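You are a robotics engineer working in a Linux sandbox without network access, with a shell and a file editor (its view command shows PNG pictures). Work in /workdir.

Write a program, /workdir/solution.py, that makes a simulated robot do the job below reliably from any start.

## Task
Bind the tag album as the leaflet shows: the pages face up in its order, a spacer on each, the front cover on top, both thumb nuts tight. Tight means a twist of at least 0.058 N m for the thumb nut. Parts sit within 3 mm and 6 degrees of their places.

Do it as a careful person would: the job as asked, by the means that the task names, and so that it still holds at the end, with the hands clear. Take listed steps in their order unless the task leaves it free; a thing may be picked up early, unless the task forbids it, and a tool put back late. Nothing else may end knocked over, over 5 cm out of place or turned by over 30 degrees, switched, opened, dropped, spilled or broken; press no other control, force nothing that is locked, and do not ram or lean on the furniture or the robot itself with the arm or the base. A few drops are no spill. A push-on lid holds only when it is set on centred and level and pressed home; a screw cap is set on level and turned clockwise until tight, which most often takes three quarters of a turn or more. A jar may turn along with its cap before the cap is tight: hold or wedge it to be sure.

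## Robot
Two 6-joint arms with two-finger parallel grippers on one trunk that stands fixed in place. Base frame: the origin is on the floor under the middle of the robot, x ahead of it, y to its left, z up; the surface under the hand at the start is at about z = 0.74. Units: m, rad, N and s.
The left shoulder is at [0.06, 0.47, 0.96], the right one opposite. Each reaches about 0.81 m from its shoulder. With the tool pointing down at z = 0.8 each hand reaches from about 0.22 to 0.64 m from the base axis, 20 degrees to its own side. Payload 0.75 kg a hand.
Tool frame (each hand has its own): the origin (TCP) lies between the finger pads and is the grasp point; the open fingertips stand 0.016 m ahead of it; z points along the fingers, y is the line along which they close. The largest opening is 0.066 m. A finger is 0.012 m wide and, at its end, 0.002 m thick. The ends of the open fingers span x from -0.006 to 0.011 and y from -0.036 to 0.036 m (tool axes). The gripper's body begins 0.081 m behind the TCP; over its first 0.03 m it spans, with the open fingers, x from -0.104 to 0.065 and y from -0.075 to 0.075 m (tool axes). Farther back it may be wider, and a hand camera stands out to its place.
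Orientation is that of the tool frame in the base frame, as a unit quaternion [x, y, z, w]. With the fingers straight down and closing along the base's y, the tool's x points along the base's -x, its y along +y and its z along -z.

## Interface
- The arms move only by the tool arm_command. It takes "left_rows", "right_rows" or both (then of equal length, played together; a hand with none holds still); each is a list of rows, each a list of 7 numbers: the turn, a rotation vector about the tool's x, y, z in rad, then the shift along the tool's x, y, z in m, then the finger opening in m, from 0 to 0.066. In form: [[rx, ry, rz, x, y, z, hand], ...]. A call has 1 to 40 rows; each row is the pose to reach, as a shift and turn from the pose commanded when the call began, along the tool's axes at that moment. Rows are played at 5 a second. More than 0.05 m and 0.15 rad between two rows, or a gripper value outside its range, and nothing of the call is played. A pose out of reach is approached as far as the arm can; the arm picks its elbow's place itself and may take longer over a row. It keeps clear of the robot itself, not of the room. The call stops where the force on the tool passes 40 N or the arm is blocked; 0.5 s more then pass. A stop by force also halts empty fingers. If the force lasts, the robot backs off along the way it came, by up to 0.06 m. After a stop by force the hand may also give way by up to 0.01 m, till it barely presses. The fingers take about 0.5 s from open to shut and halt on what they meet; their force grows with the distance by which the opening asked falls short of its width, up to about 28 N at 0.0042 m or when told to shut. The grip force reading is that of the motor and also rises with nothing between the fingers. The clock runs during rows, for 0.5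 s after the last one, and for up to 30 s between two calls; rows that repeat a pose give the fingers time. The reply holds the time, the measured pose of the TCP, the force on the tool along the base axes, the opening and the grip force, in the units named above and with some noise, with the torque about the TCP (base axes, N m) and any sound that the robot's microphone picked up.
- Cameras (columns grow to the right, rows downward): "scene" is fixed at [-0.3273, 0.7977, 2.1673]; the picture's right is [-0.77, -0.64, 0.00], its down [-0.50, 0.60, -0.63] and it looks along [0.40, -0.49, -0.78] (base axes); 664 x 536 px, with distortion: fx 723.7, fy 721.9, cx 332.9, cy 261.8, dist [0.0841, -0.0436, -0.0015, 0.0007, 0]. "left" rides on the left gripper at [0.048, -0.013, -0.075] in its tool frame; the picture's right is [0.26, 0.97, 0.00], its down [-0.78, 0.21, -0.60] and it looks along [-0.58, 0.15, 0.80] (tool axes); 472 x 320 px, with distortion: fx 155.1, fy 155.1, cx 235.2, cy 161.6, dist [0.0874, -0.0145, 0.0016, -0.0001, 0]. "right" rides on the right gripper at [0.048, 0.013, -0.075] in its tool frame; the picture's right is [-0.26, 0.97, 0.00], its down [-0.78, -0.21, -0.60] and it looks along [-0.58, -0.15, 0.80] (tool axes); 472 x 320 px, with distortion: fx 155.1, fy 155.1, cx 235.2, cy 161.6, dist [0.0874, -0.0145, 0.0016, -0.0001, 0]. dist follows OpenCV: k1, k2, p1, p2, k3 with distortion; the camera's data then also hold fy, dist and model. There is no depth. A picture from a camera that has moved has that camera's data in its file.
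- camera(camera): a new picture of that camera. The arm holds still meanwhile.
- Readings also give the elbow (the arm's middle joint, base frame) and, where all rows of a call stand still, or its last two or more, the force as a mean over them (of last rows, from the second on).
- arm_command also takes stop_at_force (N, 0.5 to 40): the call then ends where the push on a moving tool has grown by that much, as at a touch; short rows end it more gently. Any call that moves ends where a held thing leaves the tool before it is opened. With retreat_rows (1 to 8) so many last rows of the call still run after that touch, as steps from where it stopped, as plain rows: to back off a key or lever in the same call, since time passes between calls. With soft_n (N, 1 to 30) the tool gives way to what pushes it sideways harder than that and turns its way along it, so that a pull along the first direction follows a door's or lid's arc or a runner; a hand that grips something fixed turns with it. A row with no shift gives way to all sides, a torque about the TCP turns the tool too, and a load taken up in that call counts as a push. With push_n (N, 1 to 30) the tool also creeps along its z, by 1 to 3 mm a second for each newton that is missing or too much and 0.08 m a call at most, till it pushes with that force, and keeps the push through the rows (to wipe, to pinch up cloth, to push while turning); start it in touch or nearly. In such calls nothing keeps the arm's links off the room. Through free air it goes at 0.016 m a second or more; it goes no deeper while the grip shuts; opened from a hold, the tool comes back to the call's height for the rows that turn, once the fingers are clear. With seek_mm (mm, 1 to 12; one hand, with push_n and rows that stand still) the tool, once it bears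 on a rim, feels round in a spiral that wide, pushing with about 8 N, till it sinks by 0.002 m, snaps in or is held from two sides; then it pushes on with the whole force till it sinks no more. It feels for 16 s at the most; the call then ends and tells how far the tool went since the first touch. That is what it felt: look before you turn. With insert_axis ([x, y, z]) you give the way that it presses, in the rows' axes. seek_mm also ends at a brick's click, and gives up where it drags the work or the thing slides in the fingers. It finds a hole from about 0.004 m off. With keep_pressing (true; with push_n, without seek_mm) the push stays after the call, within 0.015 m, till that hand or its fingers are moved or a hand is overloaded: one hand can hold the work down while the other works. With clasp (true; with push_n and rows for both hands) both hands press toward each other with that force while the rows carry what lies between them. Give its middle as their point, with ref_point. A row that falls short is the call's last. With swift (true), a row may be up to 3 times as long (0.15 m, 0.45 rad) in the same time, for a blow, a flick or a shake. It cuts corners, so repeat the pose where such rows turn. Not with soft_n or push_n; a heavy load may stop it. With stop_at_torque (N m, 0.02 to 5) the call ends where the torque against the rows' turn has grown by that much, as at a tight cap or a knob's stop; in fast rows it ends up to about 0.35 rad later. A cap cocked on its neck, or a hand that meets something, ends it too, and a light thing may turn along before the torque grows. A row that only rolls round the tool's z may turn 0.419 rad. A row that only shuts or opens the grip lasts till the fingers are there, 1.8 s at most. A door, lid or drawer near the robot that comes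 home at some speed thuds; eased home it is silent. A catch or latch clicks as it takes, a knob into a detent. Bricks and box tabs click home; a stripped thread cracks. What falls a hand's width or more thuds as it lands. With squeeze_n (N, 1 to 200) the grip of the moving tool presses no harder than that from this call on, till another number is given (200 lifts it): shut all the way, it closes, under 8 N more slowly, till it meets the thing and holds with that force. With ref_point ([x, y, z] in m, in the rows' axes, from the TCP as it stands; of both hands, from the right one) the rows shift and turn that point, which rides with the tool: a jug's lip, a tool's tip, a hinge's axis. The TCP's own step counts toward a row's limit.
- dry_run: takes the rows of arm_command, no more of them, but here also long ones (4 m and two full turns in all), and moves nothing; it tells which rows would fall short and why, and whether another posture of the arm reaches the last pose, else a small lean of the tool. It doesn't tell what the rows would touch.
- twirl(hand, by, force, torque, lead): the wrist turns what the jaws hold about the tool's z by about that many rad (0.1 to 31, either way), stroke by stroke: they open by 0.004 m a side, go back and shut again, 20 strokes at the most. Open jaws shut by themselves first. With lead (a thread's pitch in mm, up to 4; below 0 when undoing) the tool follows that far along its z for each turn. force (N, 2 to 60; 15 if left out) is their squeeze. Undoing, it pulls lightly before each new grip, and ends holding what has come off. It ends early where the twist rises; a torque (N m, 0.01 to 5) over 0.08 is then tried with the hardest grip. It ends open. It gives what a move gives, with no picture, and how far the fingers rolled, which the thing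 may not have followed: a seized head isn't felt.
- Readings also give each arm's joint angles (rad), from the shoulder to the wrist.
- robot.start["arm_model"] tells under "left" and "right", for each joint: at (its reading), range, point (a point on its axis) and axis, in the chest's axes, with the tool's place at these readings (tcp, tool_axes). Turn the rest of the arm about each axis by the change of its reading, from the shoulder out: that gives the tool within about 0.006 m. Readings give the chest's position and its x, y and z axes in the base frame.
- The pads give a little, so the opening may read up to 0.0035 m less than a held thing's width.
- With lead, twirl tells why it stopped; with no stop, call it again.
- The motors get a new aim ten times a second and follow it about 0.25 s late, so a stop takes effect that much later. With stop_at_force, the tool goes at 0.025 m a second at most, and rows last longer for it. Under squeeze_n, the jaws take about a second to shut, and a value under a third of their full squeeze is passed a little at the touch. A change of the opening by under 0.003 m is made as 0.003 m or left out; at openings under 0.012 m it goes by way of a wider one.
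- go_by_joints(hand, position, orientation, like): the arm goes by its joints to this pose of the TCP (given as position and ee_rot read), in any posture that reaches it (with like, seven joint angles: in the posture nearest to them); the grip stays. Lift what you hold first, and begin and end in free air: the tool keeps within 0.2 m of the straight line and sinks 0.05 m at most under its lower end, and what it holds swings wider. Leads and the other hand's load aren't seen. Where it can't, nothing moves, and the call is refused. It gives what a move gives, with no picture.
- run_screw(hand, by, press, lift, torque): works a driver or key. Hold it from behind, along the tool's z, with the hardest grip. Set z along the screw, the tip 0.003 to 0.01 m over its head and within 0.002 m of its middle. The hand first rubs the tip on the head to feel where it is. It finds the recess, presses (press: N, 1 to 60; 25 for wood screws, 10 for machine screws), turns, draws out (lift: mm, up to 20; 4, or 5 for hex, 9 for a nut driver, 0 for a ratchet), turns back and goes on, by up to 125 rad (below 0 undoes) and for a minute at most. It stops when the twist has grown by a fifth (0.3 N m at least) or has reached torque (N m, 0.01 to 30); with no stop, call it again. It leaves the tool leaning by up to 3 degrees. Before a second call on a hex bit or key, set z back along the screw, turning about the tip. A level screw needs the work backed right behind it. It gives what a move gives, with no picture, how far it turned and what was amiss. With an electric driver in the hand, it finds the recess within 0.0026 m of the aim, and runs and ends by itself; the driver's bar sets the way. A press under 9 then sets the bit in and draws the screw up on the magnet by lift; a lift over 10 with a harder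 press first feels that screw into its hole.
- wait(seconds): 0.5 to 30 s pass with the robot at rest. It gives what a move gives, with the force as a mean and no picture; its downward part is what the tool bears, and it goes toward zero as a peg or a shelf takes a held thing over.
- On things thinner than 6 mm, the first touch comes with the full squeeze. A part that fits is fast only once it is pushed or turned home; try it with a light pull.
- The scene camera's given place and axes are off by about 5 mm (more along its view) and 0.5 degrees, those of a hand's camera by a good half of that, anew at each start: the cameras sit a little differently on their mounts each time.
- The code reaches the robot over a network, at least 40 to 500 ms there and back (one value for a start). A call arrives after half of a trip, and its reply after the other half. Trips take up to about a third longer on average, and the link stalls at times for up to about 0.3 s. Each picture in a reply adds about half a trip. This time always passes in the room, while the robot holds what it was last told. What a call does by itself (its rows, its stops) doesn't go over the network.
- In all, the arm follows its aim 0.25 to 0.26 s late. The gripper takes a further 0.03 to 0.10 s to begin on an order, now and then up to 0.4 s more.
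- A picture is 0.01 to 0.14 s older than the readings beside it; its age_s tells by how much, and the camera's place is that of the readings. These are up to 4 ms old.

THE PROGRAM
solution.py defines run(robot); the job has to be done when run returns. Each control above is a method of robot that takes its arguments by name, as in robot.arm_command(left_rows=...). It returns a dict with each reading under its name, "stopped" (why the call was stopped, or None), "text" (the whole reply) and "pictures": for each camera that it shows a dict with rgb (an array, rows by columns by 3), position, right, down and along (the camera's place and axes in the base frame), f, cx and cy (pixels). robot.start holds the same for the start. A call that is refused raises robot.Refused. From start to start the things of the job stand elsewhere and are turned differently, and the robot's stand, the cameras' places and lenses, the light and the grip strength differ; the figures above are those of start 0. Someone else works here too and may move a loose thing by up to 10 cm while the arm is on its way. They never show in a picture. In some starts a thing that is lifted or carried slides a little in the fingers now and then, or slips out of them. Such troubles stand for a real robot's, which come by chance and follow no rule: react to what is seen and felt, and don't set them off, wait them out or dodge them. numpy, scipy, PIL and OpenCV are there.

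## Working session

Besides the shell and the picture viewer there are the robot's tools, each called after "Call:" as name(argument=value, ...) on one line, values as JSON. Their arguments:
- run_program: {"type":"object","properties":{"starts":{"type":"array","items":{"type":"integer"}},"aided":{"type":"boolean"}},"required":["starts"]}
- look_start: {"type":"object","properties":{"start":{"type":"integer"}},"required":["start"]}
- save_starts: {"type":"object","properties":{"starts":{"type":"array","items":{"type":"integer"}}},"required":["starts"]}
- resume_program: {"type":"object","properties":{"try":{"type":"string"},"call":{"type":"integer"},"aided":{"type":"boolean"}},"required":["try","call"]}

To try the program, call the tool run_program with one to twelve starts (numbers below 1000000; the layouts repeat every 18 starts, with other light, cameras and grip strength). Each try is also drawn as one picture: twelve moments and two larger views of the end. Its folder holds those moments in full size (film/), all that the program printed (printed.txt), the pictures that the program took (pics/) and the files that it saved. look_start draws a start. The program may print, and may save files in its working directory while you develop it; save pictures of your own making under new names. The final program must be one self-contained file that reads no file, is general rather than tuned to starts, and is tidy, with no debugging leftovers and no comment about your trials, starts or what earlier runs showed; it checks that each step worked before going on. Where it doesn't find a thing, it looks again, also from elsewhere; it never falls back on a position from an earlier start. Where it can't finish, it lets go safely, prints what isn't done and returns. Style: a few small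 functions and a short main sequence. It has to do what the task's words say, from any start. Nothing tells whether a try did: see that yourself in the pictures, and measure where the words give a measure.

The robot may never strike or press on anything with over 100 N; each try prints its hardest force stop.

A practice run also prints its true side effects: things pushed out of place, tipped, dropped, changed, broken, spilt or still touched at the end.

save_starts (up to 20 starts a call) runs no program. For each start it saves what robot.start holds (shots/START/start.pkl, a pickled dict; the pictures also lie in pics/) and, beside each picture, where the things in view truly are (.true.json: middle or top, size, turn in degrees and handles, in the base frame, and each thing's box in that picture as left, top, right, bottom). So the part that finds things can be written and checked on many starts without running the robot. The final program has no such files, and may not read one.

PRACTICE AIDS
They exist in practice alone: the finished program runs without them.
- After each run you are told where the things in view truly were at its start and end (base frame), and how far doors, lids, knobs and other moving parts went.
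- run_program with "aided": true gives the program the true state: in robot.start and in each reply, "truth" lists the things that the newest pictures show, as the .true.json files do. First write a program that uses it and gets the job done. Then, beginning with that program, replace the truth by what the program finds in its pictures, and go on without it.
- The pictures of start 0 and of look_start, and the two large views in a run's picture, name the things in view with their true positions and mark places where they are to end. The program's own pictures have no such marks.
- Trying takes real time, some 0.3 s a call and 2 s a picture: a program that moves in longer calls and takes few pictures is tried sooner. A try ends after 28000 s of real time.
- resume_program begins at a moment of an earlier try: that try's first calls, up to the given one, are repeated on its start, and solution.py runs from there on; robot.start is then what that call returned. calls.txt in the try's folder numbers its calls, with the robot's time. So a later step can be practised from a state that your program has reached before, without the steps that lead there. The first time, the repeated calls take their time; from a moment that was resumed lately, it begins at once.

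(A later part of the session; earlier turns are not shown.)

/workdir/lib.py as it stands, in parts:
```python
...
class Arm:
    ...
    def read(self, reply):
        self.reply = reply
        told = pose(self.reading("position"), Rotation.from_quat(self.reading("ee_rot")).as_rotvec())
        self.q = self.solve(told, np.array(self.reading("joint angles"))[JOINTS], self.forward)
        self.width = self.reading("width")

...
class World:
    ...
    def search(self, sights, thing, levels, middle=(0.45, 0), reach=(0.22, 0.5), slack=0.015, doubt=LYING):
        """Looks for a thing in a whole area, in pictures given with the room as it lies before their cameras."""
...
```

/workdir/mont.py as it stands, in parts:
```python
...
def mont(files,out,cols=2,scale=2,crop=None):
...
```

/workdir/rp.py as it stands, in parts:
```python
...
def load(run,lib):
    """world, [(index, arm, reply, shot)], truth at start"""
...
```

```bash
cd /workdir && sed -n 860,1273p solution.py
```

```text
    return None


def route(world, thing, goal, final):
    """A way to the goal, or else a way to a free spot on the table from which there is one, and that spot."""
    yaws = [0] if thing.shape is NUT else AROUND + heading(thing.pose) % AROUND[1] - np.pi
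    for gap in (0.003, -0.006, -0.03):  # where a thing has fallen against another, a finger has to go down between them
        direct = way(world, thing, holds(world, thing, thing.pose, final, gap), goal, final)
        if direct:
            return *direct, None
        options = list(holds(world, thing, thing.pose, False, gap))
        for spot in islice(spots(world, thing, yaws, (0.42, 0.1 * np.sign(thing.pose[1, 3]), 0)), 500 * bool(options)):
            first = way(world, thing, options, spot, False)
            if first and way(world, thing, holds(world, thing, spot, final), goal, final):
                return *first, spot
    raise Trouble(f"the {thing.name} lies out of reach")


def spots(world, thing, yaws, near):
    """Free places for a thing on the table between the boards, the nearest first."""
    bodies, corners = world.boards + obstacles(world, thing), thing.shape.body
    outline = np.linspace(corners, np.roll(corners, len(corners) // 2, 0), 5).reshape(-1, 3)
    grid = product(np.arange(0.22, 0.56, 0.01), np.arange(-0.2, 0.2, 0.01), yaws)
    for x, y, yaw in sorted(grid, key=lambda place: norm(np.subtract(place, near) * (1, 1, 0.05))):
        spot = flat(x, y, TABLE + thing.shape.thick, yaw)
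        own = carry(spot, outline)
        if own[:, 0].min() > world.edge and apart(own * (1, 1, 0), bodies, 0.036):
            yield spot


def look(world, arm, thing):
    view = world.view(arm)
    if thing is world.album:
        return world.see_album(arm, view)
    found = world.see(arm, view, thing)
    if found:
        see_others(world, arm, view, thing)
    return found


def in_hand(arm, view, thing):
    """Measures anew how a held thing lies in the fingers, and tells whether it is there."""
    small = thing.shape is NUT  # its size tells little of its distance, so it is taken to slide along the fingers only
    held = arm.mount() @ (arm.gripped if small else arm.load)
    slipped = lambda d: pose(TIPS) @ nudge(d) @ pose(-TIPS) @ held
    link = slope(lambda d: twist(inv(held) @ slipped(d)), 6)[1]
    doubt = link @ np.diag([0.0004 if small else 0.0008, 0.001, 0.003, 0.02, 0.02 if small else 0.1, 0.02]) ** 2 @ link.T
    slips = [(0, 0, 0), (0, 0.004, 0), (0, -0.004, 0)]
    slips += [(0.003, 0, 0), (-0.003, 0, 0)] if small else [(0, 0, pitch) for pitch in (0.15, -0.15, 0.3, -0.3)]
    starts = (inv(arm.mount()) @ slipped(np.array([0, y, z, 0, pitch, 0])) for y, z, pitch in slips)
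    if not small:
        starts = (T @ shift for T in starts for shift in (flat(), match([(view, T)], thing.shape, thing.colour, 0.012, 0.06)[0]))
    found, support = view.best_fit(chain([arm.gripped], starts), thing.shape, thing.colour, doubt)
    if support > 0.55:
        arm.load = found
        view.screen(carry(found, thing.shape.body))
    return support > 0.55


def close_in(world, arm, thing, grasp, heights=(0.06, 0.03, 0.013), within=0.002):
    """Brings the open fingers to a grasp in steps, looking at each. Tells whether the thing is between them."""
    for height in heights:
        for _ in range(4):
            if arm.eased(up(height) @ thing.where() @ grasp) is None:
                return False
            arm.move(up(height) @ thing.where() @ grasp)
            if not look(world, arm, thing):
                return False
            if norm(arm.miss(thing.where(), inv(grasp))[:2]) < 0.002 + 0.1 * height:
                break
    arm.glide(thing.where(), inv(grasp), -0.6 * MM, within)
    return look(world, arm, thing) and norm(arm.miss(thing.where(), inv(grasp))[:3]) < 0.005


def take(world, arm, thing, grasp, width):
    """Grips a thing and lifts it. Tells whether it is in the hand."""
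    make_way(world, arm)
    arm.grip = min(OPEN, width + 0.02)
    if not close_in(world, arm, thing, grasp):
        return False
    arm.fingers_to(0.0, 12 if thing.shape in (PAGE, FRONT) else 25)
    arm.load = arm.gripped = arm.before() @ thing.pose
    arm.taken = thing, thing.pose
    if abs(arm.width - width) < 0.005:
        arm.move(up(CARRY + thing.shape.thick - thing.pose[2, 3]) @ arm.hand(), pace=0.01)
        if arm.holding() and in_hand(arm, world.view(arm), thing):
            world.place(thing, None)
            return True
        if arm.holding():
            arm.move(thing.pose @ grasp, pace=0.01)
    let_go(arm, width + 0.02)
    return False


def let_go(arm, opening=OPEN):
    arm.load = None
    arm.fingers_to(min(opening, OPEN))
    arm.move(up(0.06) @ arm.hand(), pace=0.01)


def set_down(world, arm, thing, spot):
    """Sets a held thing down. If it has left the hand on the way, it is to be sought anew."""
    rise(arm, 0.815)
    if arm.holding():
        arm.move(up(CARRY + thing.shape.thick - spot[2, 3]) @ spot @ inv(arm.held()))
    if arm.holding():
        in_hand(arm, world.view(arm), thing)
        arm.move(up(0.012) @ spot @ inv(arm.held()))
        arm.glide(spot, arm.held(), -1.5 * MM)
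        arm.relax()
    world.place(thing, spot if arm.holding() else None)
    let_go(arm, arm.width + 0.02)


def fetch(world, thing, goal, final):
    """Gets a thing into a hand that reaches the goal with it, if need be by way of a free spot on the table."""
    for _ in range(8):
        if thing.pose is None:
            find(world, thing)
        arm, grasp, width, turn, spot = route(world, thing, goal, final)
        if not take(world, arm, thing, grasp, width):
            find(world, thing)
        elif spot is None:
            return arm, turn
        else:
            set_down(world, arm, thing, spot @ turn)
    raise Trouble(f"the {thing.name} cannot be picked up")


# ---------------------------------------------------------------- binding

FENCE = hold_at(0.125, -0.003, -0.5, 0.42, -0.009)
STROKE = np.pi / 2
LEANS = (0, 0.15, 0.3)


def on_nut(y, turn):
    """Tool pose round a nut, turned from the middle of a stroke, where the fingers stand clear of the other post."""
    return hold_at(0, 0.043, turn - np.pi / 2, y=y, pad=MM)


def handy(world, T, lean):
    """Whether the helper has the album's free end and the worker its spine, both leaning by that much."""
    jobs = [(world.helper, FENCE), (world.helper, hold_at(0, 0.003, 0, lean))]
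    jobs += [(world.worker, hold_at(0.025 + ASIDE, 0.003, 0, -lean))]
    jobs += [(world.worker, tool) for y in (-0.02, 0.02) for tool in (hold_at(0, 0.04, 0, y=y), on_nut(y, 0))]
    return heading(T) > 0 and all(reaches(arm, T @ tool) for arm, tool in jobs)


def roomy(world, T):
    """Whether the fingers that will steady an album at this pose stand clear of the boards."""
    tips = np.concatenate([finger[:4] for finger in fingers(OPEN)])
    return apart(carry(T @ FENCE, tips) * (1, 1, 0), world.boards, 0.022)


def work_site(world):
    """The handy place that the album is most easily brought to."""
    for lean in LEANS:
        for spot in islice(spots(world, world.album, np.arange(0.7, 1.8, 0.2), (0.3, -0.02, 1.5)), 100):
            if roomy(world, spot) and all(handy(world, pose((0.005, y, 0)) @ spot, lean) for y in (-0.005, 0.005)):
                return spot
    raise Trouble("there is no room to work on the album")


def lay_out(world, leans=LEANS):
    """Brings the album to where both hands can work on it, unless they can with one of these leans."""
    album = world.album
    for _ in range(5):
        if album.pose is None:
            find(world, album)
        if any(handy(world, album.pose, lean) for lean in leans):
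            return
        site = work_site(world)
        arm, _ = fetch(world, album, site, False)
        set_down(world, arm, album, site)
        leans = LEANS
        if album.pose is not None and not look(world, arm, album):
            find(world, album)
    raise Trouble("the album cannot be brought within reach")


def aim_at_posts(world, arm, thing, seat):
    """Holds a thing beside the posts and measures both in one picture. Tells whether both are there."""
    seen = True
    for _ in range(5):
        before, close = world.album.pose, seen
        height, distance, reach = (0.008, ASIDE, 0.012) if close else (0.03, 0.028, 0.025)
        aim = aside(before @ up(height) @ seat @ inv(arm.held()), distance)
        if arm.eased(aim) is None:
            return False
        if norm(arm.hand()[:2, 3] - aim[:2, 3]) > 0.03:
            arm.move(up(0.015) @ aim)
        arm.move(aim, pace=0.01)
        view = world.view(arm)
        if not in_hand(arm, view, thing):
            return False
        seen = world.see_album(arm, view, reach)
        settled = norm(twist(inv(aim) @ arm.hand())[:3]) + norm(twist(inv(before) @ world.album.pose)[:3]) < 0.006
        if seen == close and (settled or not seen):
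            break
    return seen


def sunk(world, arm, thing, goal, depth):
    """Sinks a held part that far over the posts. Tells whether a picture then shows it there."""
    held, doubt = arm.held(), 0.0025 if thing.shape in (SPACER, NUT) else 0.0012
    arm.glide(goal, held, depth, 1.1 * MM)
    if not in_hand(arm, world.view(arm), thing):
        return False
    return arm.miss(goal, arm.held())[2] < doubt - depth and norm(twist(inv(held) @ arm.held())[3:]) < 0.4


def lower(world, arm, thing, goal):
    """Takes a held part from above the posts' tips to its rest. One that catches bends the grip and is eased back."""
    top, unbent = world.stack[-1], arm.load
    tips = -carry(inv(arm.held()), TIPS)[2] - thing.shape.thick
    gap = POST - top.height - max(0.5 * MM, tips + 0.002 - SPACER.thick * (top.shape is SPACER))

    def slide(*depths):
        arm.load = unbent
        for depth in depths:
            arm.move(up(-depth) @ goal @ inv(arm.held()), pace=0.004)
        return arm.miss(goal, arm.held())[2] < 0.005 - depths[-1]

    arm.move(up(0.01) @ goal @ inv(arm.held()), pace=0.01)
    if sunk(world, arm, thing, goal, 0.003) and sunk(world, arm, thing, goal, 0.0065 if thing.shape is NUT else 0.008):
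        if thing.shape is NUT:
            arm.glide(goal, arm.held(), 0.011)
            return True
        for _ in range(4):
            if sunk(world, arm, thing, goal, min(gap, 0.017)) and (gap < 0.017 or slide(*np.unique([min(gap, 0.032), gap]))):
                return True
            slide(0.005)
            if not in_hand(arm, world.view(arm), thing):
                break
    slide(-0.014)
    return False


def thread(world, arm, thing, seat):
    """Puts a held part over the posts and lowers it. Tells whether it is on them."""
    with suppress(Trouble):
        for _ in range(8):
            if not aim_at_posts(world, arm, thing, seat):
                break
            if lower(world, arm, thing, world.album.pose @ seat):
                return True
    return False


def put_on(world, thing, y, height):
    """Fetches a part and leaves it on the posts. If it does not go on, it goes back and the album is sought anew."""
    for _ in range(6):
        arm, turn = fetch(world, thing, world.album.pose @ pose((0, y, height)), True)
        if thread(world, arm, thing, pose((0, y, POST + thing.shape.thick)) @ turn):
            let_go(arm, 0.027 if thing.shape is NUT else OPEN)
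            return arm
        set_down(world, arm, *arm.taken)
        if thing.pose is not None:
            find(world, world.album)
            lay_out(world)
    raise Trouble(f"the {thing.name} does not go on")


def inspect(world, arm):
    """Looks at the album from where the hand is, and if need be from over its spine. Tells whether it is as expected."""
    for x, z in ((None, None), (0.03, 0.1), (0.05, 0.075)):
        tool = arm.hand() if x is None else world.album.pose @ hold_at(x, z)
        if arm.plan(tool) is not None:
            arm.move(tool)
            if look(world, arm, world.album):
                return True
    return False


def add_layer(world, thing):
    album = world.album
    for _ in range(3):
        lay_out(world)
        height = world.stack[-1].height + thing.shape.thick
        arm = put_on(world, thing, 0, height)
        thing.base, thing.below, thing.height = album, world.top_leaf(), height
        world.stack.append(thing)
        if inspect(world, arm):
            return
        thing.base, thing.below, thing.height = world.stack.pop(), None, 0.0
    raise Trouble(f"the {thing.name} does not lie on the stack")


# ---------------------------------------------------------------- the nuts

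TIGHT = 0.09  # the 0.058 N m asked for and a margin, over and above the wrist's own friction
SNUG = pose((-0.005, 0.007, 0)) @ FENCE


def fence(world, arm):
    """Stands a finger on the table against the album's free end, so that the album cannot turn along with a nut."""
    album = world.album
    make_way(world, arm)
    arm.grip = OPEN
    arm.move(album.pose @ hold_at(0.075, 0.075, -0.5, 0.25))
    if not look(world, arm, album):
        return False
    for height in (0.06, 0.016):
        arm.move(up(height) @ album.pose @ FENCE)
    arm.glide(album.pose, inv(SNUG), MM)
    arm.relax()
    return arm.miss(album.pose, inv(SNUG))[2] < BOARD - TABLE + 0.004


def on_flats(arm):
    return 0.0145 < arm.width < 0.02


def turn_nut(arm, step):
    """Turns the gripped nut on. Gives its twist, beyond what the wrist commonly reads when turning."""
    arm.command([(0, 0, step, 0, 0, 0)])
    arm.twists.append(-arm.forward(arm.q)[:3, 2] @ arm.reading("ft_torque"))
    return arm.twists[-1] - np.clip(np.median(arm.twists), 0.02, 0.05)


def stroke(arm):
    """One grip's turn. Where the nut resists, short steps measure its twist. Gives the angle and whether it is tight."""
    angle = 0.0
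    while angle < STROKE - 0.1 and on_flats(arm):
        twists = [turn_nut(arm, 0.16)]
        while len(twists) < 4 and np.mean(twists) > 0.6 * TIGHT:
            twists.append(turn_nut(arm, 0.04))
        angle += 0.12 + 0.04 * len(twists)
        if len(twists) == 4 and np.mean(twists) >= TIGHT and on_flats(arm):
            return angle, True
    return angle, False


def screw_down(world, y):
    """Turns a nut stroke by stroke. Gives the angle that the fingers have turned if it has become tight."""
    arm, start, total = world.worker, world.album.pose @ on_nut(y, STROKE / 2), 0.0
    for _ in range(45):
        back = twist(inv(arm.hand()) @ start)
        arm.command([(0, 0, back[5] * share, *0.4 * back[:3]) for share in np.linspace(0, 1, 6)])
        arm.fingers_to(0.0, 25)
        if not total and MM < arm.width < 0.007:
            world.bare.insert(0, y)
        angle, tight = stroke(arm)
        total, lost = total + angle, not on_flats(arm)
        arm.fingers_to(0.027)
        if tight or lost:
            return total if tight else None
    return None


def tighten(world, y):
    """One hand keeps the album from turning while the other screws down the nut on a post."""
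    album, helper, worker, angle = world.album, world.helper, world.worker, None
    if not inspect(world, worker):
        find(world, album)
    lay_out(world)
    if fence(world, helper):
        worker.grip = 0.027
        if close_in(world, worker, album, on_nut(y, -STROKE / 2), (0.06, 0.022)):
            worker.relax()
            angle = screw_down(world, y)
        rise(worker, 0.86)
        for shift in ((0.006, -0.012, 0.004), (0.02, 0, 0.02)):
            helper.move(pose(carry(flat(yaw=heading(album.pose)), np.array(shift))) @ helper.hand())
    park(helper)
    return angle


def fasten(world, nut):
    y = world.bare[0]
    for _ in range(6):
        if y in world.bare:
            put_on(world, nut, y, POST + 0.007)
            world.bare.remove(y)
        if tighten(world, y):
            return
    raise Trouble("a thumb nut is not tight")


def even_up(world):
    """Each nut presses the stack away from under the other, so they take turns till both are tight at once."""
    y, firm = -0.017, 0
    for _ in range(12):
        angle = tighten(world, y)
        if angle:
            y, firm = -y, firm + 1 if angle < STROKE / 2 else 0
        if firm == 2:
            return
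    raise Trouble("the thumb nuts do not stay tight")


def withdraw(world):
    """Puts back whatever is still held and takes both hands clear."""
    for arm in world.arms:
        with suppress(Trouble, world.robot.Refused):
            if arm.load is not None:
                set_down(world, arm, *arm.taken)
            arm.fingers_to(OPEN)
            park(arm)


def run(robot):
    world = World(robot, parts())
    try:
        survey(world)
        lay_out(world, LEANS[:1])
        for thing in world.things[1:]:
            (fasten if thing.shape is NUT else add_layer)(world, thing)
        even_up(world)
    except (Trouble, robot.Refused) as trouble:
        missing = [thing.name for thing in world.things if thing not in world.stack and thing.shape is not NUT]
        print(f"Stopped: {trouble}. Not done: {', '.join(missing + ['tightening the thumb nuts'])}.")
    withdraw(world)
```

```bash
cd /workdir && cat t80.py; echo ------; cat t81.py; echo ------; cat t76.py; echo -----; cat rp.py; echo ----; cat mont.py; ls runs/062_start709 runs/062_start709/film; cat runs/062_start709/printed.txt | head -30; nproc
```

```text
"""Chroma of the parts' faces per camera, beside the median chroma of that camera's survey pictures."""
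import sys,glob,pickle,os,json,numpy as np,cv2,rp,lib
from lib import *
cv2.setNumThreads(1)
out={}
for run in sys.argv[2:]:
    W,S=rp.load(run,lib); S=S[:14]
    if os.path.exists(run+'/snap_survey.pkl'):
        d=pickle.load(open(run+'/snap_survey.pkl','rb'))
        for t,(p,_,_) in zip(W.things,d['things']): t.pose=p
        for a,x in zip(W.arms,d['arms']): a.errors[:]=x['errors']
    else:
        learn(W,[s[1:] for s in S])
        p=W.things[1]
        if p.pose is None: p.pose=W.things[9].pose@inv(W.things[5].pose)@W.things[9].pose
    for arm in W.arms:
        rec={'wood':[]}
        for i,a,reply,shot in S:
            if a is not arm: continue
            a.read(reply); v=W.view(a,shot); rgb=cv2.GaussianBlur(np.asarray(shot['rgb'],np.float32),(0,0),0.6)
            ok=(rgb.max(-1)<245)&(rgb.mean(-1)>90); L=np.log(rgb[ok]+8)
            rec['wood'].append(np.c_[L[:,0]-L[:,1],L[:,2]-L[:,1]][::5])
            for t in W.things:
                if t.pose is None or t.shape is NUT: continue
                pts={PAGE:[(x,y,0) for x in (-4,0,4,8) for y in (-7,0,7)],SPACER:[(x,y,0) for x in (-3,3) for y in (-7,0,7)]}.get(t.shape,[(x,y,0) for x in (-4,0,4,8) for y in (-5,0,5)])
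                P=carry(a.before()@t.pose,np.array(pts)*MM)
                if v.shows(P,6).all() and P[:,2].max()<0.27: rec.setdefault(t.colour,[]).append(np.median(v.sample(rgb,v.pixels(P)),0))
        rec['wood']=np.median(np.concatenate(rec['wood']),0)
        out[run[5:],arm.side]=rec
pickle.dump(out,open(sys.argv[1],'wb'))
------
import pickle,numpy as np,lib
import matplotlib; matplotlib.use('Agg'); import matplotlib.pyplot as plt
D={**pickle.load(open('v/c1.pkl','rb')),**pickle.load(open('v/c2.pkl','rb'))}
wood=np.array([r['wood'] for r in D.values()]); m=np.median(wood,0); print('wood',m,wood.std(0))
fig,ax=plt.subplots(1,2,figsize=(16,8))
for c in ('pink','yellow','green','blue','purple','teal','brown'):
    X,Y,K=[],[],[]
    for key,r in D.items():
        for px in r.get(c,[]):
            L=np.log(px+8); X.append(r['wood']-m); Y.append((L[0]-L[1],L[2]-L[1])); K.append(px.max()<250)
            if c=='pink' and key[0][-3:] in('707','604','602'): print(key,px.round(),np.round(Y[-1],2),X[-1].round(2))
    X,Y,K=map(np.array,(X,Y,K))
    print(c,K.sum(),len(K),'mean',np.median(Y[K],0).round(2),'sd',Y[K].std(0).round(3),'balanced',np.median((Y-X)[K],0).round(2),(Y-X)[K].std(0).round(3),'slope',[round(np.polyfit(X[K,j],Y[K,j],1)[0],2) for j in (0,1)])
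    for a,Z in zip(ax,(Y,Y-X)):
        a.scatter(*Z[K].T,c=c,s=12,edgecolors='k',linewidths=.2); a.scatter(*Z[~K].T,c=c if c!='pink' else 'r',s=14,marker='x')
for a in ax:
    for n,p in lib.COLOURS.items(): a.text(p[0],p[1],'+'+n)
    a.set_xlim(-.6,.6); a.set_ylim(-1,.5); a.grid()
plt.tight_layout(); plt.savefig('v/a.png',dpi=80)
------
import sys,importlib,glob,numpy as np,rp,time,cv2
cv2.setNumThreads(1)
lib=importlib.import_module(sys.argv[1])
for run in sys.argv[2:]:
    W,S=rp.load(run,lib); scores={}
    orig=W.search
    def search(views,thing,*a,**k):
        r=orig(views,thing,*a,**k); scores.setdefault(thing.name[:4],[]).append(f"{W.score:.2f}{'' if r else '!'}"); return r
    W.search=search
    try: lib.learn(W,[s[1:] for s in S[:14]])
    except lib.Trouble as t: print(t)
    print(run[5:],'MISSING' if any(t.pose is None for t in W.things) else '',' '.join(f"{k}:{min(v,key=lambda x:('!' not in x,x))}" for k,v in scores.items()),f'leaflet {W.leaflet:.3f}',flush=True)
-----
"""Offline replay helpers: pictures of a run with the readings that go with them."""
import glob,os,json,pickle,cv2,numpy as np
from numpy.linalg import inv
from scipy.spatial.transform import Rotation
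class Fake:
    Refused=RuntimeError
    def __init__(s,start): s.start=start
def load(run,lib):
    """world, [(index, arm, reply, shot)], truth at start"""
    n=run.split('start')[-1]
    if os.path.exists(run+'/log.pkl'):
        L=pickle.load(open(run+'/log.pkl','rb')); W=lib.World(Fake(L[0][2]),lib.parts()); out=[]; last=L[0][2]; truth={}
        for i,(name,k,r) in enumerate(L):
            if 'left_position' in r: last=r
            if name=='camera': out.append((i,W.arms[k['camera']=='right'],last,r['pictures'][k['camera']]))
        return W,out
    start=pickle.load(open(f'shots/{n}/start.pkl','rb')); W=lib.World(Fake(start),lib.parts()); out=[]
    for f in sorted(glob.glob(run+'/pics/*.json'),key=lambda f:int(os.path.basename(f).split('_')[0]))[3:]:
        i,side=os.path.basename(f)[:-5].split('_'); arm=W.arms[side=='right']
        shot=json.load(open(f)); shot['rgb']=cv2.imread(f[:-4]+'png')[...,::-1]
        T=lib.pose(shot['position'],Rotation.from_matrix(np.c_[shot['right'],shot['down'],shot['along']]).as_rotvec())@inv(arm.lens)
        q=arm.eased(T)
        if q is None: q=arm.q
        q=arm.solve(T,q,arm.forward)
        out.append((int(i),arm,{side+'_position':T[:3,3],side+'_ee_rot':Rotation.from_matrix(T[:3,:3]).as_quat(),side+'_joint angles':np.insert(q,2,0),side+'_width':0.0659},shot))
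    return W,out
----
import sys
from PIL import Image, ImageDraw
def mont(files,out,cols=2,scale=2,crop=None):
    ims=[Image.open(f).convert('RGB') for f in files]
    if crop: ims=[i.crop(crop) for i in ims]
    w,h=ims[0].size; w=int(w*scale); h=int(h*scale)
    rows=(len(ims)+cols-1)//cols
    W=Image.new('RGB',(w*cols,h*rows))
    for i,(im,f) in enumerate(zip(ims,files)):
        im=im.resize((w,h),Image.BICUBIC); ImageDraw.Draw(im).text((3,3),f.split('/')[-1],fill=(255,0,255))
        W.paste(im,((i%cols)*w,(i//cols)*h))
    W.save(out)
if __name__=='__main__':
    crop=None; a=sys.argv[1:]
    if a[0].startswith('crop='): crop=tuple(int(x) for x in a[0][5:].split(',')); a=a[1:]
    mont(a[2:],'v/a.png',int(a[0]),float(a[1]),crop)
runs/062_start709:
calls.txt
film
film.png
pics
printed.txt
solution.py

runs/062_start709/film:
00_0s.png
01_55s.png
02_139s.png
03_280s.png
04_439s.png
05_672s.png
06_920s.png
07_1134s.png
08_1396s.png
09_1903s.png
10_2340s.png
11_2840s.png
2
```

```bash
cd /workdir && for r in runs/062_*; do echo $r $(wc -l < $r/calls.txt) $(ls $r/pics/*.png | wc -l) $(tail -1 $r/calls.txt | cut -c1-100); done; head -20 runs/062_start709/calls.txt | cut -c1-250; grep -il "thud" runs/062_*/calls.txt; sed -i 's/^import matplotlib.*$//; s/^fig,ax=.*$//' t81.py && python3 - <<'E'
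s=open('/workdir/t81.py').read()
s=s[:s.index('    for a,Z in zip')]
open('/workdir/t81.py','w').write(s)
E
python3 t81.py
```

```text
runs/062_start700 1538 190 1538 2638.7 s arm_command
runs/062_start701 1561 182 1561 2521.1 s arm_command
runs/062_start702 1534 198 1534 2054.2 s arm_command
runs/062_start703 1526 189 1526 2039.5 s arm_command
runs/062_start704 1491 179 1491 2347.9 s arm_command
runs/062_start705 1597 184 1597 2309.8 s arm_command
runs/062_start706 1565 181 1565 2529.2 s arm_command
runs/062_start707 94 38 94 266.1 s arm_command
runs/062_start708 1813 221 1813 2624.9 s arm_command
runs/062_start709 1734 210 1734 2839.8 s arm_command
1 3.2 s arm_command
2 6.7 s arm_command
3 9.3 s arm_command
4 9.7 s camera
5 12.9 s arm_command
6 13.3 s camera
7 17.9 s arm_command
8 18.3 s camera
9 21.5 s arm_command
10 21.9 s camera
11 28.6 s arm_command
12 28.9 s camera
13 32.8 s arm_command
14 33.1 s camera
15 37.6 s arm_command
16 37.9 s camera
17 43.4 s arm_command
18 46.1 s arm_command
19 46.4 s camera
20 49.7 s arm_command
wood [ 0.22730803 -0.30193734] [0.0358026  0.03598303]
('058_start602', 'left') [235. 199. 223.] [0.16 0.11] [-0.06  0.09]
('058_start604', 'left') [255. 228. 238.] [0.11 0.04] [0.03 0.  ]
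('061_start604', 'left') [255. 227. 238.] [0.11 0.04] [0.03 0.  ]
('062_start707', 'left') [255. 242. 255.] [0.05 0.05] [-0.1   0.04]
pink 67 104 mean [0.38 0.06] sd [0.052 0.036] balanced [0.36 0.05] [0.048 0.021] slope [np.float64(0.64), np.float64(0.85)]
yellow 194 234 mean [ 0.14 -0.66] sd [0.037 0.055] balanced [ 0.15 -0.67] [0.027 0.037] slope [np.float64(0.81), np.float64(1.07)]
green 144 145 mean [-0.17 -0.21] sd [0.04  0.036] balanced [-0.17 -0.22] [0.025 0.015] slope [np.float64(0.86), np.float64(0.96)]
blue 273 282 mean [-0.16  0.16] sd [0.037 0.035] balanced [-0.16  0.16] [0.023 0.023] slope [np.float64(0.77), np.float64(0.75)]
purple 186 192 mean [0.21 0.29] sd [0.034 0.039] balanced [0.2  0.29] [0.022 0.029] slope [np.float64(0.78), np.float64(0.76)]
teal 348 348 mean [-0.34 -0.02] sd [0.051 0.041] balanced [-0.34 -0.02] [0.038 0.026] slope [np.float64(0.96), np.float64(0.85)]
brown 1553 1553 mean [ 0.29 -0.18] sd [0.045 0.049] balanced [ 0.29 -0.18] [0.037 0.036] slope [np.float64(0.78), np.float64(0.95)]
```

View /workdir/runs/062_start709/film.png

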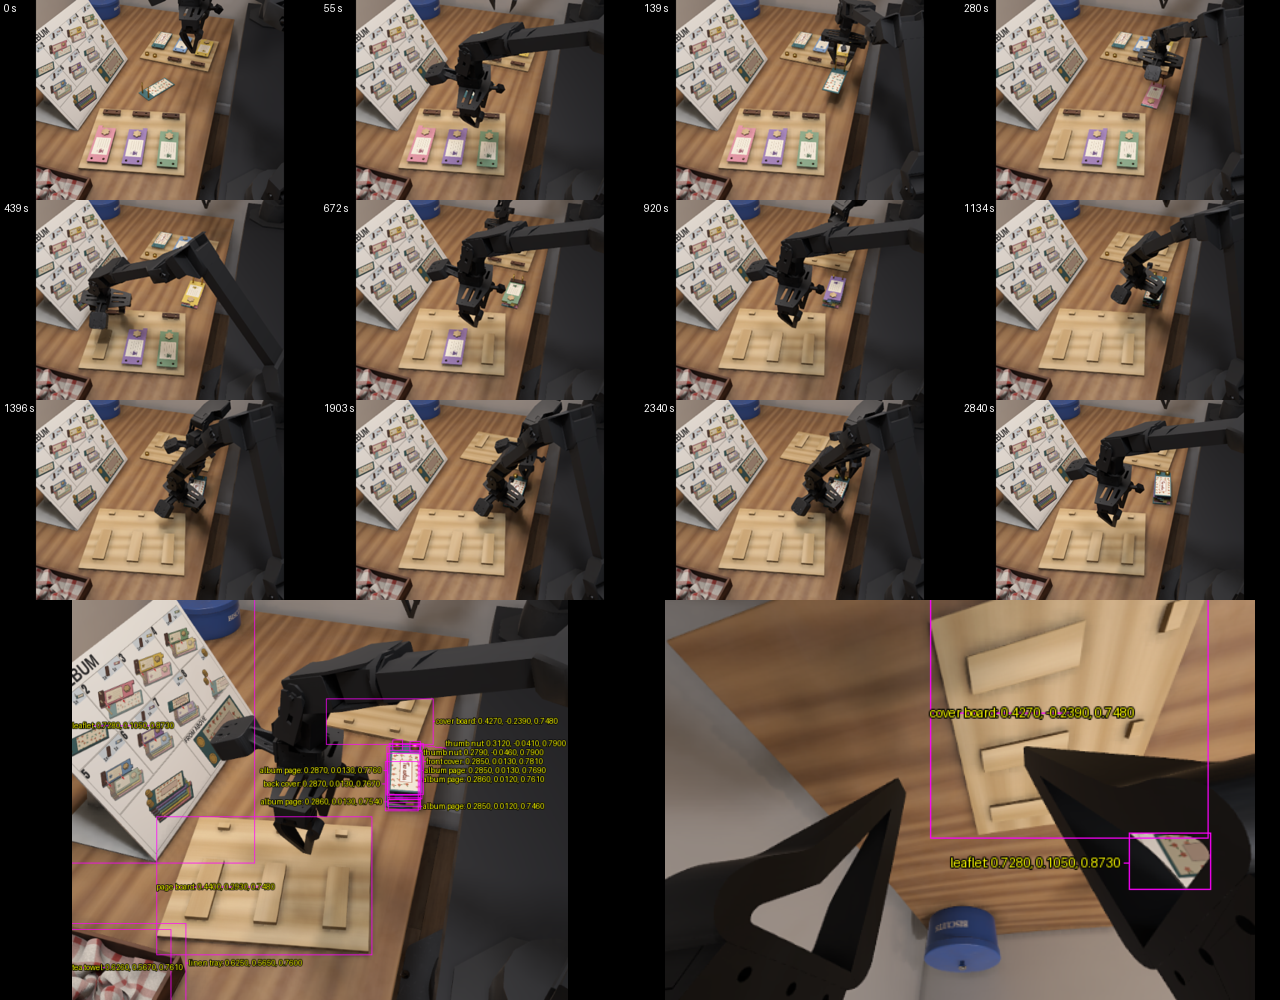

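```bash
cd /workdir && cat > t82.py <<'E'
"""Pictures taken from lookout height after the survey: signs of a search."""
import sys,glob,os,json,numpy as np
for run in sys.argv[1:]:
    fs=sorted(glob.glob(run+'/pics/*.json'),key=lambda f:int(os.path.basename(f).split('_')[0]))[3:]
    out=[]
    for k,f in enumerate(fs):
        s=json.load(open(f))
        if k>=14 and s['position'][2]>0.955: out.append((os.path.basename(f)[:-5],np.round(s['position'],2).tolist()))
    print(run,len(fs),out)
E
python3 t82.py runs/062_start70[0-689]; ls src; grep -n "View(" src/*.py
```

```text
runs/062_start700 187 []
runs/062_start701 179 []
runs/062_start702 195 []
runs/062_start703 186 []
runs/062_start704 176 []
runs/062_start705 181 []
runs/062_start706 178 [('607_right', [0.39, -0.18, 0.99])]
runs/062_start708 218 [('650_right', [0.46, -0.24, 0.99])]
runs/062_start709 207 [('1607_left', [0.21, 0.03, 0.98])]
a_geo.py
b_parts.py
c_view.py
d_arm.py
e_world.py
f_survey.py
g_grasp.py
h_bind.py
m_dbg.py
z_main.py
src/e_world.py:67:        view = View(shot or self.robot.camera(camera=arm.side)["pictures"][arm.side])
src/e_world.py:106:        view = View(dict(shots[0], rgb=rgb * (grey > 0.6 * np.median(grey[:80]))))
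```

View /workdir/runs/062_start708/film.png

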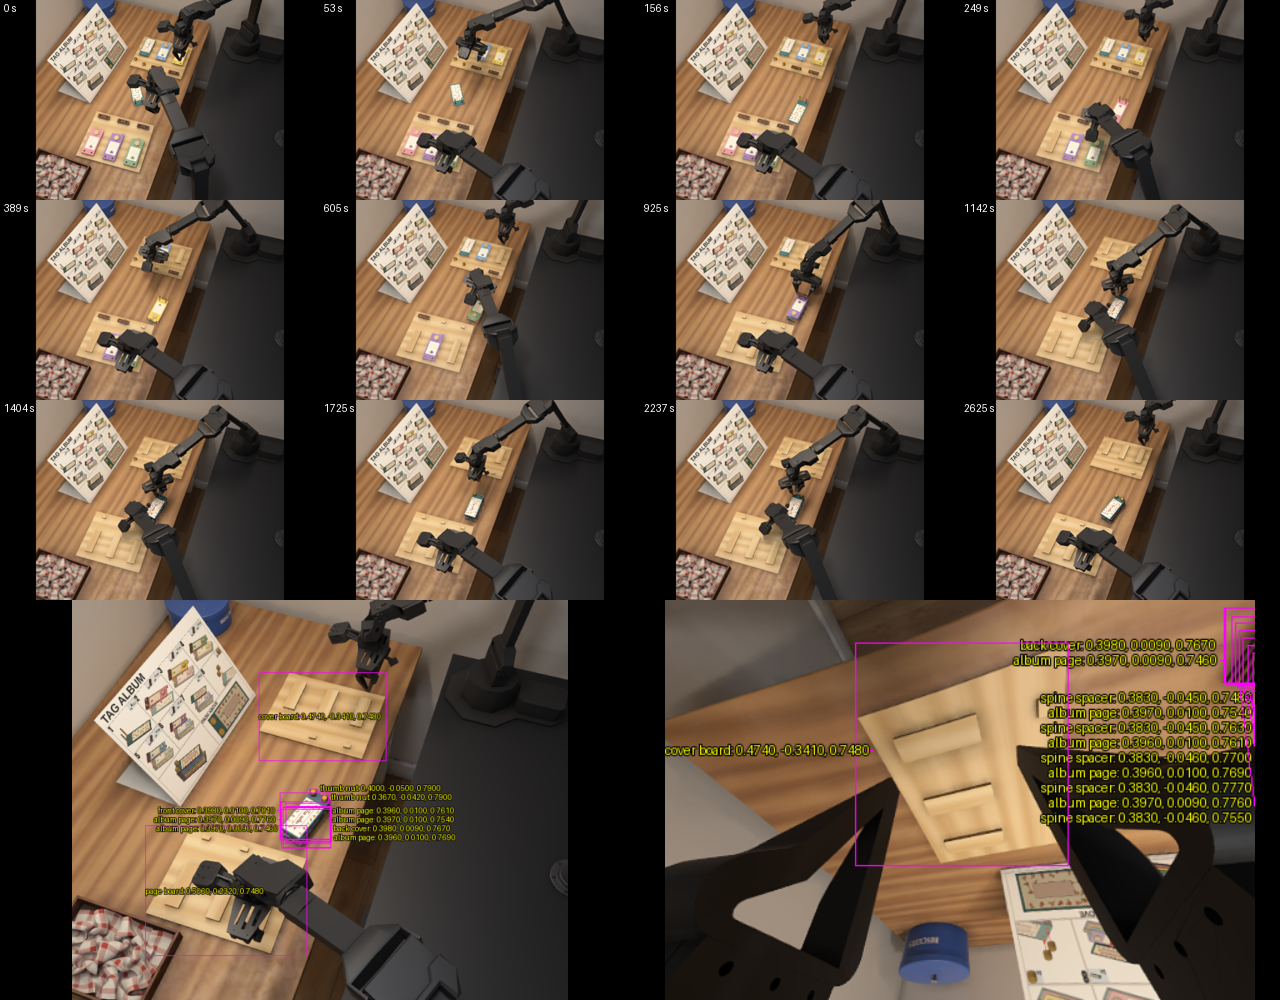

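```bash
cd /workdir && python3 - <<'E'
import glob,os
from mont import mont
fs=[]
for run,n in (('706',607),('708',650),('709',1607)):
    a=sorted(glob.glob(f'runs/062_start{run}/pics/*.png'),key=lambda f:int(os.path.basename(f).split('_')[0]))
    i=[int(os.path.basename(f).split('_')[0]) for f in a].index(n)
    fs+=a[i-4:i+2]
mont(fs,'v/a.png',3,0.95)
E
```

```text
(no output)
```

View /workdir/v/a.png

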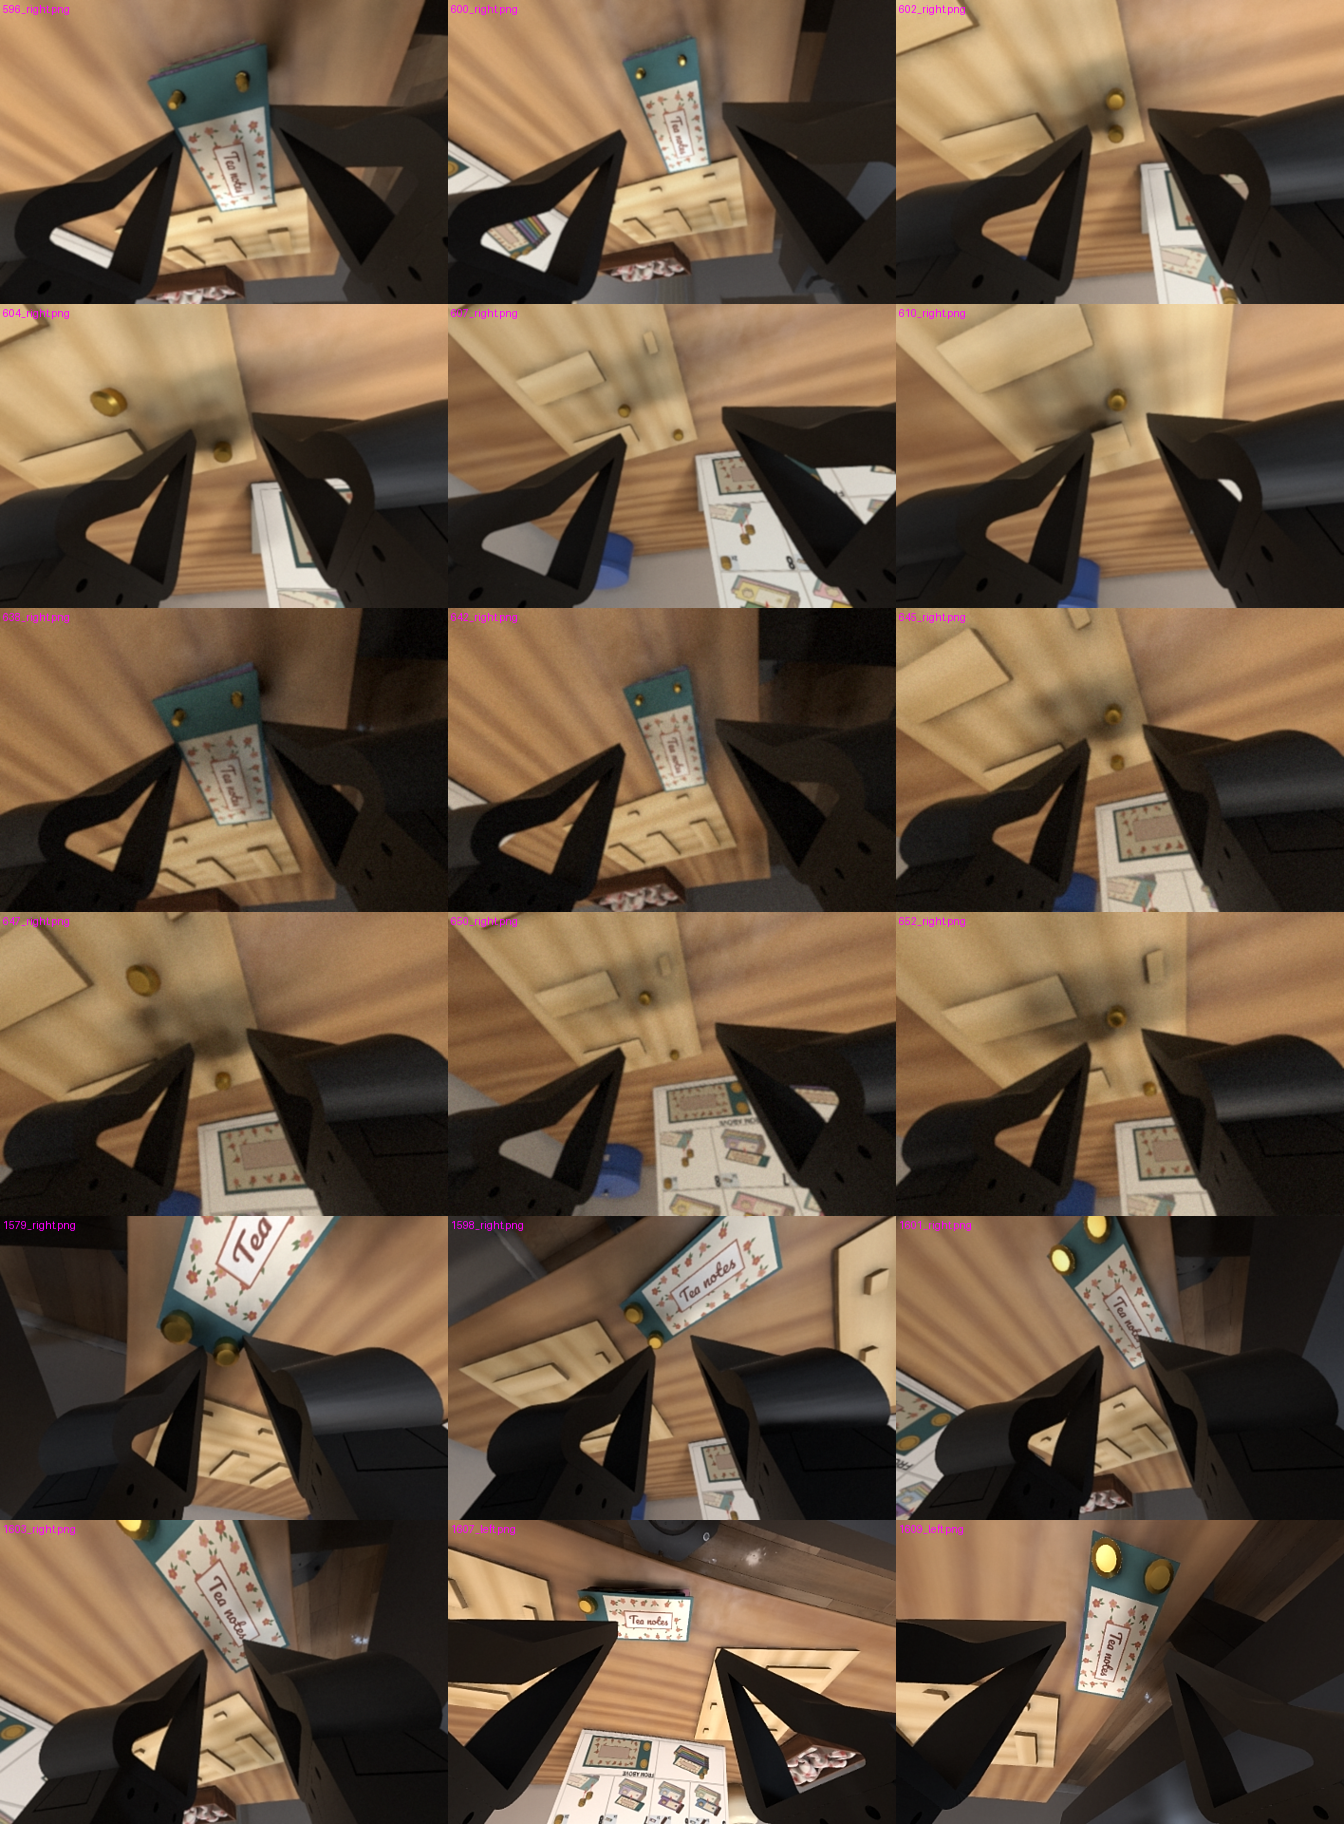

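```bash
cd /workdir && cat src/m_dbg.py | head -60; cat mk.sh; cat build.py; grep -n "score" src/e_world.py; ls runs | sed 's/_start.*//' | sort | uniq -c | tail -30; ls shots | tr '\n' ' '
```

```text
TRACE = []
def note(*a):
    f = lambda x: round(float(x), 2) if isinstance(x, (float, np.floating)) else np.round(x, 2 if np.abs(x).max() < 3.2 else 1).tolist() if isinstance(x, np.ndarray) else x
    TRACE.append(' '.join(str(f(x)) for x in a))
def dbg(tag, world, view):
    if world is not None:
        l = world.last
        note('  see', tag, np.array(world.score), l and l[0] and l[0][3], l and l[0] and twist(inv(l[1]) @ l[0][0]) * 1e3)
    FITS.append((tag, view.shot['rgb'], getattr(view, 'last', None), len(TRACE)))
FITS = []
def probe(arm, k, force):
    if k % 6 == 1 or force:
        T = arm.robot.camera(camera=arm.side).get('truth') or []
        T = [t for t in T if abs(t['centre'][1]) < 0.13 and t['centre'][2] > 0.765]; b = [t for t in T if 'cover' in t['name'] and 'board' not in t['name']]
        if b: note('   PROBE', k, 'alb', b[0]['centre'][:2], b[0]['yaw'], [(t['centre'], (t['yaw'] - b[0]['yaw']) % 360) for t in T if 'nut' in t['name']])
cat src/[a-m]_*.py > lib.py
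"""Builds final.py: the sources without the development hooks."""
import glob,re
s=''.join(open(f).read() for f in sorted(glob.glob('/workdir/src/[a-lz]_*.py')))
out=[]
for l in s.split('\n'):
    t=l.strip()
    if re.match(r'(note|dbg|probe)\(|self\.(last|score) = ',t): continue
    l=re.sub(r'; (dbg|note|probe)\(.*\)$','',l)
    out.append(l)
s='\n'.join(out)
s=s.replace('''        ok = self.see(arm, view, top, reach)
        if not ok:''','''        if not self.see(arm, view, top, reach):''').replace('found, score, support = view.locate','found, _, support = view.locate')
assert not re.search(r'\b(note|dbg|probe)\(',s)
open('/workdir/final.py','w').write(s); compile(s,'final','exec'); print(len(s.split('\n')),'lines')
120:        self.last = None; self.score = (share, 0)
123:        found, score, support = view.locate(T, thing, reach, swing, not steady)
124:        self.score = (share, score)
156:                shift, score = match([(view, before @ start) for view, before in sights], shape, colour, reach, np.pi,
158:                finds.append((score, start @ shift))
159:            score, T = max(finds, key=lambda find: find[0])
160:            self.score = score
161:            if score < 0.35:
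163:            if any(in_sight(view, before @ T, shape) > 0.45 and score + view.locate(before @ T, thing, slack, 0.2)[2] > 1.25
      1 031
      1 032
      1 033
      4 034
     12 035
      1 036
      1 037
      1 038
      1 039
      1 040
      1 041
      1 042
     12 043
      1 044
      2 045
     12 046
     10 047
     12 048
      1 049
      1 050
      1 051
      1 052
      1 053
      1 054
      1 055
     12 056
     10 057
     10 058
     10 061
     10 062
0 1 10 1000 101 11 12 123456 13 14 15 16 17 18 19 2 222 23 3 345 4 40 5 5003 6 600 601 602 603 604 605 606 607 608 609 7 700 701 702 703 704 705 706 707 708 709 77 77777 8 9 
```

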